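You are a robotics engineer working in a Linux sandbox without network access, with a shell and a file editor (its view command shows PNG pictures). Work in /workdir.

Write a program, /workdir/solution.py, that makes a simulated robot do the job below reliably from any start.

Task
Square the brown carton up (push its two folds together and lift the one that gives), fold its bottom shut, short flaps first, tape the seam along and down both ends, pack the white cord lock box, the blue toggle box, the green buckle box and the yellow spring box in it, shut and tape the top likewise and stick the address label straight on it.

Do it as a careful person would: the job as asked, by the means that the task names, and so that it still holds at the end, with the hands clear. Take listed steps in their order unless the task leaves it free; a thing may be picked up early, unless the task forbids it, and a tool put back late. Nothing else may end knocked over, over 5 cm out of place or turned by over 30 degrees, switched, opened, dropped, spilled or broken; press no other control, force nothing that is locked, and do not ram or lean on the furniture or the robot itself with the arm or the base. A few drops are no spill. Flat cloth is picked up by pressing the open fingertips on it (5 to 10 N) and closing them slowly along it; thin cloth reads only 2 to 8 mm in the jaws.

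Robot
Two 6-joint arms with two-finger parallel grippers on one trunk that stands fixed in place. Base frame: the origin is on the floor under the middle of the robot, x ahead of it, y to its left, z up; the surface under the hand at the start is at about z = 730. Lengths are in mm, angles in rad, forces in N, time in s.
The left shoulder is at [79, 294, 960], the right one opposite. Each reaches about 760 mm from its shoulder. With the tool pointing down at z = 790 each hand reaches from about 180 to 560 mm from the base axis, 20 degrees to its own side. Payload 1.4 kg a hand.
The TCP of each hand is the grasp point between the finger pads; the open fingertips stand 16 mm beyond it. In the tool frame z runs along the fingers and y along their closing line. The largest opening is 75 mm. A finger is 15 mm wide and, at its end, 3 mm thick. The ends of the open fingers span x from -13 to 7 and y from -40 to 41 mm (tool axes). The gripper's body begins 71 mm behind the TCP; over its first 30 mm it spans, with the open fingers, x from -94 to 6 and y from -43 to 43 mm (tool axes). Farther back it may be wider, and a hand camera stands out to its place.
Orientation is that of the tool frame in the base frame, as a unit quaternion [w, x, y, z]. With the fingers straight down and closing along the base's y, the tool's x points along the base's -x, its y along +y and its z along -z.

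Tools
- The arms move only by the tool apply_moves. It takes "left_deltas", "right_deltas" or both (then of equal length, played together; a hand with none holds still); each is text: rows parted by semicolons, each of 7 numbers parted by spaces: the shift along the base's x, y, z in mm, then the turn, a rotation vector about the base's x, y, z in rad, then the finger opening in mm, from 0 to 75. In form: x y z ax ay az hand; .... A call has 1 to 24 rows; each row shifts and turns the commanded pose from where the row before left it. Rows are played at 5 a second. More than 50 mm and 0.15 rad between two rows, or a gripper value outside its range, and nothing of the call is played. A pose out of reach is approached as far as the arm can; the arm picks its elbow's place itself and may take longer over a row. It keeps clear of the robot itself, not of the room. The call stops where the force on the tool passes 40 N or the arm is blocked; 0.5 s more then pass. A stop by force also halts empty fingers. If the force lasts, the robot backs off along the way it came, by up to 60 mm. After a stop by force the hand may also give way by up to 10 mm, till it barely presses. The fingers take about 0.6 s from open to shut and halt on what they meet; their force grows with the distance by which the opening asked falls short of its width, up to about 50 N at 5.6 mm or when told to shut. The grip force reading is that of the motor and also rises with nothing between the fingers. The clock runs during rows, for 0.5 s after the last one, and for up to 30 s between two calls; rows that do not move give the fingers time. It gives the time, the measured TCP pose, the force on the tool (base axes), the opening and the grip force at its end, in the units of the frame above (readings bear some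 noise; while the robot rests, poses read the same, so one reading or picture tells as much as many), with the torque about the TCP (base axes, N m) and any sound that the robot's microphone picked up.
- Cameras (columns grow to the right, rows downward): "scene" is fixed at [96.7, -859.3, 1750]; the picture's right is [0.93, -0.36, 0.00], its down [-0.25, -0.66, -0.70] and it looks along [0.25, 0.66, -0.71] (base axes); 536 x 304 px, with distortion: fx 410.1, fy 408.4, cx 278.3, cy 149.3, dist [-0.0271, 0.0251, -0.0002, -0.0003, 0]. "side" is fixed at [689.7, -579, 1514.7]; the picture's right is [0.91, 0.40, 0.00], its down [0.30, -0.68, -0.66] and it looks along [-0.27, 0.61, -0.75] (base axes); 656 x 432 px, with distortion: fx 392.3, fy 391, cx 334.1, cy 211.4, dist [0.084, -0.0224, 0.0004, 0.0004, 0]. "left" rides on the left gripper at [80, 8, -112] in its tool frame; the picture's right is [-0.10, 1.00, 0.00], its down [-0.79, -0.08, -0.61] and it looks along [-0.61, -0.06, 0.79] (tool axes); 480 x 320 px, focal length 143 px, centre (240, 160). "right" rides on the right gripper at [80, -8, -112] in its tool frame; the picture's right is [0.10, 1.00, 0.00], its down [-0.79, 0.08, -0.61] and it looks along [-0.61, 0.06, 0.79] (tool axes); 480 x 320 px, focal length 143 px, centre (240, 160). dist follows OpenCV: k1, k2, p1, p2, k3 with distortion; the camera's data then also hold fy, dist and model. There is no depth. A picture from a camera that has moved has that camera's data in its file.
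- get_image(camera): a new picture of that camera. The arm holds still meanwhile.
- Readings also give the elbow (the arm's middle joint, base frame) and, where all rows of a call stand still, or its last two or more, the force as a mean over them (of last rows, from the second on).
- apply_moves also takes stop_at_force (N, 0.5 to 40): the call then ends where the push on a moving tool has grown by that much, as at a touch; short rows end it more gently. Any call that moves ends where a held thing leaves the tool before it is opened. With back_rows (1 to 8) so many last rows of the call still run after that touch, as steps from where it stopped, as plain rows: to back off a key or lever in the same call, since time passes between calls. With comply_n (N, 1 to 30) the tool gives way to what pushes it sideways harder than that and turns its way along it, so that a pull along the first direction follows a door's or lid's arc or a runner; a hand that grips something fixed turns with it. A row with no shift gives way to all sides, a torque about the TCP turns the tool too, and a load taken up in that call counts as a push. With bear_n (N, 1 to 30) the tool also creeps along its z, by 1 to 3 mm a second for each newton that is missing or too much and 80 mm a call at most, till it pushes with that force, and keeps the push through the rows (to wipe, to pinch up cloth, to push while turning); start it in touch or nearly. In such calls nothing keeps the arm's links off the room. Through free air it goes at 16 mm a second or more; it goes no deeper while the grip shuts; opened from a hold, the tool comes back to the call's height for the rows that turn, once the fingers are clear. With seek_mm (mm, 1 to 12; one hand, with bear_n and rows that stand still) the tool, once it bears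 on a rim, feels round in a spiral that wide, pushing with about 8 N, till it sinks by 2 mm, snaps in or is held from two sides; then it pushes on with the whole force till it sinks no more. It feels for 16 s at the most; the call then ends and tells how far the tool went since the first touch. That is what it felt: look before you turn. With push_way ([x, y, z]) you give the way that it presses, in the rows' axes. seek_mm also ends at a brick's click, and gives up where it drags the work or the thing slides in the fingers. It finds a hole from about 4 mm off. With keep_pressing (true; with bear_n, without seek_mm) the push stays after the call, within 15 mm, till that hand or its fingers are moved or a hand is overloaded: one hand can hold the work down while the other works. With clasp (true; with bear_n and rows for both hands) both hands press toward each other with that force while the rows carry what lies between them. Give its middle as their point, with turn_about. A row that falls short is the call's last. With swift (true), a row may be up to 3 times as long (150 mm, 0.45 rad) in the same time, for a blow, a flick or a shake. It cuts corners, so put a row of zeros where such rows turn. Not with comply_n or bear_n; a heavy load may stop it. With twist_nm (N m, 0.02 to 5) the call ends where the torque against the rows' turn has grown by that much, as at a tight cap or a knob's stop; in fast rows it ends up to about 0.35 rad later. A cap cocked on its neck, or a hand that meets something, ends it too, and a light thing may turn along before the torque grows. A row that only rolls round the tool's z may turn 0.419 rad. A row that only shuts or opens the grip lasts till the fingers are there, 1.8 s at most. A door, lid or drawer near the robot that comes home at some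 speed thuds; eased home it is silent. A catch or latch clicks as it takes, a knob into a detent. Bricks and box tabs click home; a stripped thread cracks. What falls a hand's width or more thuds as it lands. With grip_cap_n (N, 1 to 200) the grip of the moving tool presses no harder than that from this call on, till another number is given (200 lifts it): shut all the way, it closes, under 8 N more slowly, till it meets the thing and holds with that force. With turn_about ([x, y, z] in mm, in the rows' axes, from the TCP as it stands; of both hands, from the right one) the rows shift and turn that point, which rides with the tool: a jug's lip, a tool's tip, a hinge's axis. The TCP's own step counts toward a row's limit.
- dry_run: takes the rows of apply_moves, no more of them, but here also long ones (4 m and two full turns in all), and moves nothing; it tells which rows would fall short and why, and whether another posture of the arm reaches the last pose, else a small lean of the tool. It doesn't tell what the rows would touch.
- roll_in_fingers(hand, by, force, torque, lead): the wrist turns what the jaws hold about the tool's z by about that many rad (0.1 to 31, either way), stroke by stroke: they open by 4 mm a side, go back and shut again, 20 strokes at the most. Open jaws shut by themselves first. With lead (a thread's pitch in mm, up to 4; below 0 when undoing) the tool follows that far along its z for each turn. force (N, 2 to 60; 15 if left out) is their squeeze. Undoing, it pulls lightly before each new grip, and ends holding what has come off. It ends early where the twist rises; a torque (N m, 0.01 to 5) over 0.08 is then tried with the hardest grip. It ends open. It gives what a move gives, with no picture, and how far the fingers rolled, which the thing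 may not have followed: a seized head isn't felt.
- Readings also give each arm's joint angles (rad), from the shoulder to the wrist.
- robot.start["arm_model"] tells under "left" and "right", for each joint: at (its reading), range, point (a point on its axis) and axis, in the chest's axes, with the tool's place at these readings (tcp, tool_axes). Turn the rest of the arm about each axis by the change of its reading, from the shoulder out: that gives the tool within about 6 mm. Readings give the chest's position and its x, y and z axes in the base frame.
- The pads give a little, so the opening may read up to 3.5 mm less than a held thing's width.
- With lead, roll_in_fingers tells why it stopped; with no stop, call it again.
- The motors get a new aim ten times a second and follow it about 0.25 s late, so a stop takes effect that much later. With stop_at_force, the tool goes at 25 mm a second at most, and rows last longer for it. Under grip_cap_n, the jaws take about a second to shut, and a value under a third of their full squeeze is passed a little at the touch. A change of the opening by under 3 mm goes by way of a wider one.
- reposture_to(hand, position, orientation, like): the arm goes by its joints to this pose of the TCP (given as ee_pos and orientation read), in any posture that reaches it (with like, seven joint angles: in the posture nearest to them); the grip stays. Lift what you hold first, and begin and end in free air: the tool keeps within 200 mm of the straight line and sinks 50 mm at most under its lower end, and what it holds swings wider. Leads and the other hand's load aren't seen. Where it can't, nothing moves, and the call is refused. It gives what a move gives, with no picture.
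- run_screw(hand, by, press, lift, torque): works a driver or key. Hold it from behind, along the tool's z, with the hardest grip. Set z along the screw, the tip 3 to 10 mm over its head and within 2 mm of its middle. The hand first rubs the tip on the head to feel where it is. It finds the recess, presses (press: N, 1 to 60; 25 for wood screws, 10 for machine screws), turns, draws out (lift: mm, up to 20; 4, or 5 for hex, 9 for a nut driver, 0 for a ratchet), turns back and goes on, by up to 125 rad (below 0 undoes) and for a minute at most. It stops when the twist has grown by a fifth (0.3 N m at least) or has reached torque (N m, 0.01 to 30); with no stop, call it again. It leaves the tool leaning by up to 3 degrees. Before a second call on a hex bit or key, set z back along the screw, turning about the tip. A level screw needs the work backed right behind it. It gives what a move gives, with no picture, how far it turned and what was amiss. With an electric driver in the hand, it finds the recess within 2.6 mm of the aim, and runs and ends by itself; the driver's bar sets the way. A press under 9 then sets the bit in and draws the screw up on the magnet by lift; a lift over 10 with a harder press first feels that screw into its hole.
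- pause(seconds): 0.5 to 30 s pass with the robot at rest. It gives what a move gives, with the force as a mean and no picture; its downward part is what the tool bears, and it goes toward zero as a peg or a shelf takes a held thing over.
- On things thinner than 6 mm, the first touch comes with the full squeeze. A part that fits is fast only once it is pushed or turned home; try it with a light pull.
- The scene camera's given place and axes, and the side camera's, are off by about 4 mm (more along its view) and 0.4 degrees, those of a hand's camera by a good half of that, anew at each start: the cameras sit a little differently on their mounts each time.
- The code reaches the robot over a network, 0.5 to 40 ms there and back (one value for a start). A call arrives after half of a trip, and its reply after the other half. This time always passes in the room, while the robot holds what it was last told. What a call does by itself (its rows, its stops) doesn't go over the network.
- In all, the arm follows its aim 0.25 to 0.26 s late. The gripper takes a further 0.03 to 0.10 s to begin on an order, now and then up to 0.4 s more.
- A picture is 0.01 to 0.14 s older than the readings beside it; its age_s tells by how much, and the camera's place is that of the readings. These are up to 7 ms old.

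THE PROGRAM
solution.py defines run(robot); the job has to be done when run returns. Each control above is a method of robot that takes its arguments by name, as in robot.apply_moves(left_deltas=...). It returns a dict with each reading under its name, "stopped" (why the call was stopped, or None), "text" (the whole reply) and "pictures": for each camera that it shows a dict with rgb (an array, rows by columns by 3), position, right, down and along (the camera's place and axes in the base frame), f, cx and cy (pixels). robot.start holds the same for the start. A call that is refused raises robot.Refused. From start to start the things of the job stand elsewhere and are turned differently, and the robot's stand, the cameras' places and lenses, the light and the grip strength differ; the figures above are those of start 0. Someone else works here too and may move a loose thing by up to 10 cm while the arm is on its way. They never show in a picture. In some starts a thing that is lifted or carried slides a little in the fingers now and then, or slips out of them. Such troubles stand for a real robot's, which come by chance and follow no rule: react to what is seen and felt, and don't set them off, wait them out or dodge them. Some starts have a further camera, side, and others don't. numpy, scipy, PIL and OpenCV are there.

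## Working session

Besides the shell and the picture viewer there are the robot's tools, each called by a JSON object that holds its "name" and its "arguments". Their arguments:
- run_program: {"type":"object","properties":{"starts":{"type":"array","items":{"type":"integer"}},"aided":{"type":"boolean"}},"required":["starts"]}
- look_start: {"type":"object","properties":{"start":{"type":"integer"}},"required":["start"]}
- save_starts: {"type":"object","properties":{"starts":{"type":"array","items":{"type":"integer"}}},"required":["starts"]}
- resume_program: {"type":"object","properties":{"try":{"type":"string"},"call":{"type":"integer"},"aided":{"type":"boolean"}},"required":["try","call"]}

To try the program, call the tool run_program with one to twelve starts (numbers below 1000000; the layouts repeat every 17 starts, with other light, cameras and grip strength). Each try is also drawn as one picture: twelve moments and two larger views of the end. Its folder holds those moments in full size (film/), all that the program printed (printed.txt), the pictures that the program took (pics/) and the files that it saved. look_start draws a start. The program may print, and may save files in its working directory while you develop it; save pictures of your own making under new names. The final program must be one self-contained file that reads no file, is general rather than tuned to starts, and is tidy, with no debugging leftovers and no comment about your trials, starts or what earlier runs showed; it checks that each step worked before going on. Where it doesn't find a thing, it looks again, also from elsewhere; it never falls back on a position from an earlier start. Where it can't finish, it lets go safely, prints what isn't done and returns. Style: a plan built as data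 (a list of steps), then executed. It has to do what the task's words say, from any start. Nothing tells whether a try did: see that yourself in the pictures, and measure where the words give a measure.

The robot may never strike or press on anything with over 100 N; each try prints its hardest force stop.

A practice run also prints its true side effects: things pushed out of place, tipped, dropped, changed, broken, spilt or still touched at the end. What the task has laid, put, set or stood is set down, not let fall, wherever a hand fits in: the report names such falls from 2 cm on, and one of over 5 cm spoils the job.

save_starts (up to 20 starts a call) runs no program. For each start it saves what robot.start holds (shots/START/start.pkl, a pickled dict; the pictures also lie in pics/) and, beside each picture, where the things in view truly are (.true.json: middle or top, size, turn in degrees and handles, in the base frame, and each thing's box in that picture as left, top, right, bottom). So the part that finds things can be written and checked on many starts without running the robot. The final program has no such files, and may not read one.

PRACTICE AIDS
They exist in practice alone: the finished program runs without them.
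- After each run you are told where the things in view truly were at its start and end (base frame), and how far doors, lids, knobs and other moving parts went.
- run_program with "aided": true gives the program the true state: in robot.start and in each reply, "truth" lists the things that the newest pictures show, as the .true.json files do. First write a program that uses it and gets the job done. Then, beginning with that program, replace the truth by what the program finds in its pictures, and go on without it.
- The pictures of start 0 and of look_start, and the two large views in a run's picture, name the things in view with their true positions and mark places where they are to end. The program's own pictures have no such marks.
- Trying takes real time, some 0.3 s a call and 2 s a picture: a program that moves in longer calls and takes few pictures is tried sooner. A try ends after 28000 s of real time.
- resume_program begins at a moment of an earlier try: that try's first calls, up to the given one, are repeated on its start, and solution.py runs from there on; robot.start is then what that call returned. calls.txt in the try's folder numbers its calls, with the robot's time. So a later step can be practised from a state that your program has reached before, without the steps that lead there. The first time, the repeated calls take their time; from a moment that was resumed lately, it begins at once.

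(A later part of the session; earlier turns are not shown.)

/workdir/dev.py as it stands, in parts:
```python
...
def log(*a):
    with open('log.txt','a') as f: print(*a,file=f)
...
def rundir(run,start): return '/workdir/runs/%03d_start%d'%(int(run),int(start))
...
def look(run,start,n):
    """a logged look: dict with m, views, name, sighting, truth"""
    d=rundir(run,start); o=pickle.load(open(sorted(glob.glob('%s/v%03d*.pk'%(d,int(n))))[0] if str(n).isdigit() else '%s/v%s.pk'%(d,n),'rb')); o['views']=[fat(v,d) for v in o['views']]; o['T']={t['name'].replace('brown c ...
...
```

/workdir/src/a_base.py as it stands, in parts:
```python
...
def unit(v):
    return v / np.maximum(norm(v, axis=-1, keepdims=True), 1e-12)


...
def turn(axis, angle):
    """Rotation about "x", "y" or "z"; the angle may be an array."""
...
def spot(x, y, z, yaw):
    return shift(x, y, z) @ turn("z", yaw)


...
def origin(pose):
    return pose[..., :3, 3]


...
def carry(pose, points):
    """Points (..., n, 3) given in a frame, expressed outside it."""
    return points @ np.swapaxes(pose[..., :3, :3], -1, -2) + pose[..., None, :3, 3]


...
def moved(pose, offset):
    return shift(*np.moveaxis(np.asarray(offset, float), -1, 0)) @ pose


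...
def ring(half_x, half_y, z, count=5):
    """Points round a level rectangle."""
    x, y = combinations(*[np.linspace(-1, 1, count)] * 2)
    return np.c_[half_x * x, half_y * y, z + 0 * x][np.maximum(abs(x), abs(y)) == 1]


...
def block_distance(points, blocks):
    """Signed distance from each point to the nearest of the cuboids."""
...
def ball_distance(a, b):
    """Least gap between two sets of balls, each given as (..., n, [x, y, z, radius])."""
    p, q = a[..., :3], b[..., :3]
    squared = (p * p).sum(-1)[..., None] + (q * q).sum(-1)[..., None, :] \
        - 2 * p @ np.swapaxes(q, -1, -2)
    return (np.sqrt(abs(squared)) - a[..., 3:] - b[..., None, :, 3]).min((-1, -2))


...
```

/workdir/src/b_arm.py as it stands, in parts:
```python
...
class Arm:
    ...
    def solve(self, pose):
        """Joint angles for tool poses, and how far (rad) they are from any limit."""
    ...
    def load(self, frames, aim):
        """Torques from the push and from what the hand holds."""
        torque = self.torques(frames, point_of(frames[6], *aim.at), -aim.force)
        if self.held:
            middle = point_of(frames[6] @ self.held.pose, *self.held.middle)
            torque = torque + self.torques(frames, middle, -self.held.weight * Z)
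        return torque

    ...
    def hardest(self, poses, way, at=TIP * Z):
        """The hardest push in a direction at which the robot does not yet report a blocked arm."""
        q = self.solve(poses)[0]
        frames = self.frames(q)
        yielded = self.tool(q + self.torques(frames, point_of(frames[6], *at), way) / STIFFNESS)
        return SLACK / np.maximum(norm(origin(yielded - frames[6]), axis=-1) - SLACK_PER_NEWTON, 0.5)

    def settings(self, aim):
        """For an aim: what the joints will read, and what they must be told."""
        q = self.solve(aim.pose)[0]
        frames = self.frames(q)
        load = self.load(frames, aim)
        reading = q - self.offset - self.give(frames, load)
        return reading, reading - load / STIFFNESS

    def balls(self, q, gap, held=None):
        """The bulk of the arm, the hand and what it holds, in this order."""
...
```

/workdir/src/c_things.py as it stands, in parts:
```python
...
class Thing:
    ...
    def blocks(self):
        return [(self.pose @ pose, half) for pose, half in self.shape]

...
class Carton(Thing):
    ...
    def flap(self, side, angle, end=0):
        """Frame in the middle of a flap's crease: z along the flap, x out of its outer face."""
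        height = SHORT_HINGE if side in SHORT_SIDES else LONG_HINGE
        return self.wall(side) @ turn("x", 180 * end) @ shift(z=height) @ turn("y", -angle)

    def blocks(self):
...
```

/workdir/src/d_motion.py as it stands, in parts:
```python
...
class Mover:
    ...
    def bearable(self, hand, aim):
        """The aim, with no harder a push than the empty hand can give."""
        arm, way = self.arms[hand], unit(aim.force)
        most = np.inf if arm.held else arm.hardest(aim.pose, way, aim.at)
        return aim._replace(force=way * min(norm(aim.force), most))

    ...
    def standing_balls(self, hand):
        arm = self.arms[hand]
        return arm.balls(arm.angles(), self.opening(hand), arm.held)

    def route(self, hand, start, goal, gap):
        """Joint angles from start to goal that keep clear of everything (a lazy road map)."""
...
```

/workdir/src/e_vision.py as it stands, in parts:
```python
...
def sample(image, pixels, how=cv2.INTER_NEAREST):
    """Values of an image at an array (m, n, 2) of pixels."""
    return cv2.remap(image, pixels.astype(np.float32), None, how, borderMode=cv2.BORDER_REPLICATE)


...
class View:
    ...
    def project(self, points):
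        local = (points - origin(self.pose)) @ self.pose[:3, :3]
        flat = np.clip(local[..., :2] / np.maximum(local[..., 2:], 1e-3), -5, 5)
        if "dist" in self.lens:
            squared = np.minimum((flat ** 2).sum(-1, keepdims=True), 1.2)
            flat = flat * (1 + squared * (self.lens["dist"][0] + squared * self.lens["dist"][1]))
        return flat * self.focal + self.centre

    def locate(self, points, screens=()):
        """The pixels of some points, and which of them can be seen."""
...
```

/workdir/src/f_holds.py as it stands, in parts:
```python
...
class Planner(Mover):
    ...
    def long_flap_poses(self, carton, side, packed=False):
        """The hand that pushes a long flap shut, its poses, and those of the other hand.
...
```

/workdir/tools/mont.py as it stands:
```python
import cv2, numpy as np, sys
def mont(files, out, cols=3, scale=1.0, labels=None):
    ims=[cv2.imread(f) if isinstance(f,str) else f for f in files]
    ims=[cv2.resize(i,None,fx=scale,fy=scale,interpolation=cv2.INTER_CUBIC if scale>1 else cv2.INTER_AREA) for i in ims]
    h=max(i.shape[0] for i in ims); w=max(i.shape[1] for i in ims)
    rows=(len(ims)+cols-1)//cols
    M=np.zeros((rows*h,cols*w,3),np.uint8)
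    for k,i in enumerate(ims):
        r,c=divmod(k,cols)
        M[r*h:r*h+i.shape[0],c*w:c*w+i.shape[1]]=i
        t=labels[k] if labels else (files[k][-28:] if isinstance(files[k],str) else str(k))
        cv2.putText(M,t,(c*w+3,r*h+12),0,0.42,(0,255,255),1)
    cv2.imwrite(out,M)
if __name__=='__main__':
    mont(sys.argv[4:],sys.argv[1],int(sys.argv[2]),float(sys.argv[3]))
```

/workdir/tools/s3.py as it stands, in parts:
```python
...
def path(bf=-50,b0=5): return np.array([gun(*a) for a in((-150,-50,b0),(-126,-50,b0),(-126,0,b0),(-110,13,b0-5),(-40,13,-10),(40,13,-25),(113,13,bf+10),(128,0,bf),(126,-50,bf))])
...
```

View /workdir/v/m.png

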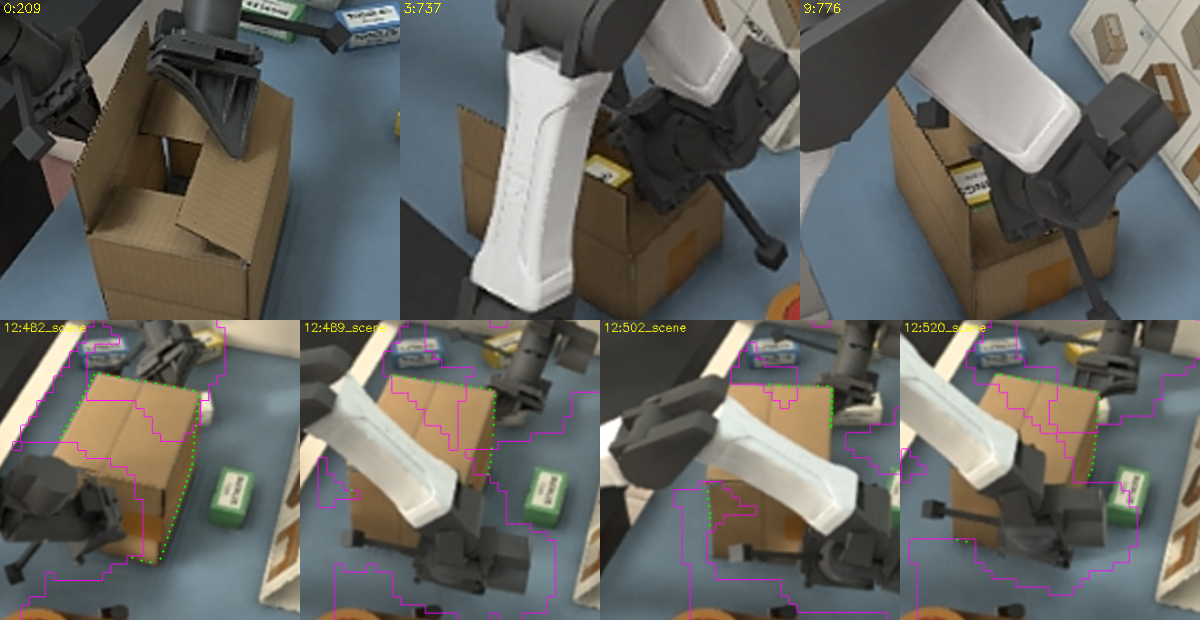

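```bash
cd /workdir && export OMP_NUM_THREADS=1; cat > /tmp/a.py <<'E'
import sys; sys.path[:0]=['/workdir','/workdir/tools']
from dev import *
for s in (12,9,3,0,1,5,7,10):
  L=open(rundir(78,s)+'/log.txt').read().split('\n')
  for i,l in enumerate(L):
    st=([x for x in L[:i] if x.startswith('==')]or['= 0'])[-1].split()[1]
    if st not in('5','6','17','18') or 'confirm carton' not in l or not('fold' in L[i+1] or '!!' in L[i+1]): continue
    o=pickle.load(open(rundir(78,s)+'/v%03dcarc.pk'%int(l.split()[0][1:]),'rb')); m=o['m']; c=m.things['carton']; side=FAR if st in('5','17') else NEAR
    h,p,b=m.long_flap_poses(c,side,st=='17'); a,a2=m.arms[h],m.arms[OTHER[h]]; txt=''; down=-15*Z*(st=='17')
    N=np.array([-c.flap(side,max(x,25))[:3,0] for x in LONG_FOLD])
    for k in(1,7):
        B=a.balls(a.settings(m.bearable(h,Aim(p.poses[k],0,8*N[k])))[1],0); B2=a2.balls(a2.settings(m.bearable(OTHER[h],Aim(b.poses[1],0,down-8*N[k]*vec(1,1,0))))[1],0)
        txt+=' arms %.0f body %.0f %.0f |'%(ball_distance(B,B2),*[(block_distance(x[1:,:3],ROBOT_BODY)-x[1:,3]).min() for x in(B,B2)])
    n=0
    while ' fold ' in L[i+1+n] and 'TROU' not in L[i+1+n]: n+=1
    print(s,st,h[0],'m %.0f %.0f'%(p.merit,b.merit),'max',a.hardest(p.poses,N)[[1,4,7]].round(),'%.0f'%a2.hardest(b.poses[1],unit(down-8*N[1]*vec(1,1,0))),txt,n,'steps',L[i+1+n][-75:-45]*('!!' in L[i+1+n]))
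E
python /tmp/a.py | sed 's/\. / /g; s/ +/ /g'
```

```text
12 5 l m 24 30 max [7 5 8.] 44  arms 83 body 78 77 | arms 10 body 83 57 | 7 steps 
12 6 l m 30 23 max [42 44 44.] 44  arms 56 body 83 70 | arms 29 body 76 70 | 4 steps 
9 5 l m 26 30 max [ 8  6 10.] 13  arms 75 body 84 91 | arms 30 body 89 66 | 5 steps 
9 6 r m 30 25 max [24 44 44.] 9  arms 55 body 87 77 | arms 26 body 79 77 | 4 steps 
9 17 l m 27 15 max [ 5  5 11.] 44  arms 82 body 77 84 | arms 43 body 82 83 | 6 steps 
9 18 r m 30 15 max [27 44 44.] 8  arms 49 body 87 67 | arms 7 body 78 68 | 5 steps 
3 5 l m 26 30 max [8 6 9.] 14  arms 65 body 82 91 | arms 11 body 87 66 | 4 steps 
3 6 r m 30 19 max [25 44 44.] 9  arms 44 body 87 74 | arms 30 body 79 75 | 4 steps 
3 17 l m 29 11 max [ 5  5 15.] 44  arms 118 body 79 20 | arms 98 body 83 -16 | 0 steps row 13: the arm would meet the
3 17 l m 29 19 max [ 5  5 10.] 44  arms 88 body 79 86 | arms 62 body 61 86 | 12 steps 
0 5 l m 22 30 max [5 4 4.] 20  arms 50 body 80 84 | arms 15 body 85 60 | 12 steps 
0 5 l m 24 30 max [5 4 4.] 8  arms 40 body 83 84 | arms 20 body 86 84 | 3 steps 
0 6 r m 30 20 max [16 44 44.] 15  arms 47 body 86 69 | arms 21 body 79 69 | 4 steps 
1 5 l m 23 30 max [7 5 8.] 44  arms 86 body 76 89 | arms 15 body 82 66 | 7 steps 
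1 6 l m 30 18 max [44 44 44.] 16  arms 64 body 85 71 | arms 37 body 77 71 | 4 steps 
5 5 r m 27 30 max [ 6  5 13.] 23  arms 79 body 83 71 | arms 10 body 87 42 | 6 steps 
5 6 l m 30 22 max [38 44 28.] 18  arms 56 body 88 71 | arms 40 body 79 71 | 4 steps 
7 5 l m 23 23 max [6 5 6.] 44  arms 73 body 79 74 | arms 2 body 84 53 | 12 steps 
7 6 l m 30 20 max [44 44 33.] 13  arms 29 body 85 71 | arms 11 body 79 71 | 4 steps  1 (row 1: the arm would meet 
10 5 r m 22 30 max [5 4 6.] 44  arms 91 body 77 85 | arms 22 body 83 65 | 12 steps 
10 6 r m 30 17 max [30 44 44.] 8  arms 11 body 85 67 | arms 18 body 76 68 | 4 steps 
```

```bash
cd /workdir && export OMP_NUM_THREADS=1; cat > /tmp/a.py <<'E'
import sys; sys.path[:0]=['/workdir','/workdir/tools']
from dev import *
for s in (1,5):
    f=sorted(glob.glob(rundir(78,s)+'/v*.pk'))[-1]; m=pickle.load(open(f,'rb'))['m']; a=m.arms['right']
    tool=a.held.rest@inv(a.held.pose); P=moved(tool,45*Z-15*tool[:3,2]); g,sp=a.solve(P); q=a.solve(a.aim.pose)[0]
    B=a.balls(q,22,a.held); print(f[-12:],'spare',sp,q,'to left',ball_distance(B,m.standing_balls('left')),{n:round((block_distance(B[:,:3],t.blocks())-B[:,3]).min()) for n,t in m.things.items() if n in('carton','feeder','stand')})
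    for k in range(4):
        t=time.time()
        try: print(len(m.route('right',q,g,22)),time.time()-t)
        except NoWay: print('no',time.time()-t)
E
python /tmp/a.py; tail -22 runs/078_start1/log.txt | head -8 | cut -c1-150
```

```text
/v284cars.pk spare 0.1506148662372367 [-0.1 -0.   2.2 -0.5  0.9  0.1] to left 163.2205901805877 {'carton': -14, 'stand': 338, 'feeder': 173}
no 4.283262014389038
no 4.347681522369385
no 4.4309611320495605
no 5.057864427566528
/v363cars.pk spare 0.32955134039052014 [ 0.1  0.1  2.1 -0.6  1.   0.1] to left 164.44418043375066 {'carton': -13, 'stand': 307, 'feeder': 234}
no 5.277614116668701
no 5.238812208175659
no 5.15535044670105
no 4.439250707626343
    ~~~~~~~~~~~~~^^
  File "/workdir/src/h_steps.py", line 394, in take_gun
    self.pick("gun", self.lay_ready("gun", lambda place: self.pick_poses("right", "gun", TAPING_GRIP[None],
                     ~~~~~~~~~~~~~~^^^^^^^^^^^^^^^^^^^^^^^^^^^^^^^^^^^^^^^^^^^^^^^^^^^^^^^^^^^^^^^^^^^^^^^^
                                                                       GUN_GAP, places=[place])))
                                                                       ^^^^^^^^^^^^^^^^^^^^^^^^^
  File "/workdir/src/h_steps.py", line 159, in lay_ready
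    if poses_for(self.see(name)).merit < 4:
```

```bash
cd /workdir && export OMP_NUM_THREADS=1; tools/lh 78 7 192 239 | head -8; cat > /tmp/a.py <<'E'
import sys; sys.path[:0]=['/workdir','/workdir/tools']
from dev import *
from mont import mont
ims=[]
def rect(v,P,z):
    y,x=np.mgrid[80:-80:-.5,-170:170:.5]; u=v.project(carry(P,np.stack([x,y,z+0*x],-1))); im=sample(v.lens['rgb'],u,cv2.INTER_CUBIC)[:,:,::-1].copy()
    for k in range(-150,151,50): im[::6,(k+170)*2]=0
    for k in (-50,0,50): im[(80-k)*2,::6]=0
    return im
C=[]
for s in (7,9,3):
  for f in sorted(glob.glob(rundir(78,s)+'/v*'+('guns' if s==7 else 'righ')+'.pk'))[-5:]:
    o=look(78,s,os.path.basename(f)[1:-3]); P=spot(458,-397,776,91)@turn('y',-7)@turn('x',90) if s==7 else o['sighting'].thing.pose
    for v in o['views']:
        e=origin(inv(P)@v.pose); vis=v.locate(carry(P,ring(100,30,-27)+30*X))[1].mean(); C.append((-unit(e)[2]*vis**2/norm(e)*v.focal[0],v.file,v,P))
C=list({c[1]:c for c in C}.values()); C.sort(key=lambda c:-c[0])
mont([rect(c[2],c[3],-28) for c in C[:4]],'/workdir/v/m.png',2,1.0,[c[1] for c in C])
E
python /tmp/a.py
```

```text
 !! 193 right hand out of reach, approached as far as the arm can: row 1 (row 1: the arm would meet the other arm; short by 9.0 mm and 0.017 rad)
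#197 sc 100/6 lrs 405,-49/99 sk3 [90 90 90 48] err [-5 2 0] -1.4 sk3 fl[100 90 100 53]
== 7 tape the bottom from one end #197 359s
#210 put gun 390,-390/75
#239 cc 82/6 ls 410,1/93 sk2 [90 90 90 51] err [-6 2 0] -0.3 sk3 fl[99 53 99 52]
#239 TROUBLE tape the bottom from one end: the carton has moved
```

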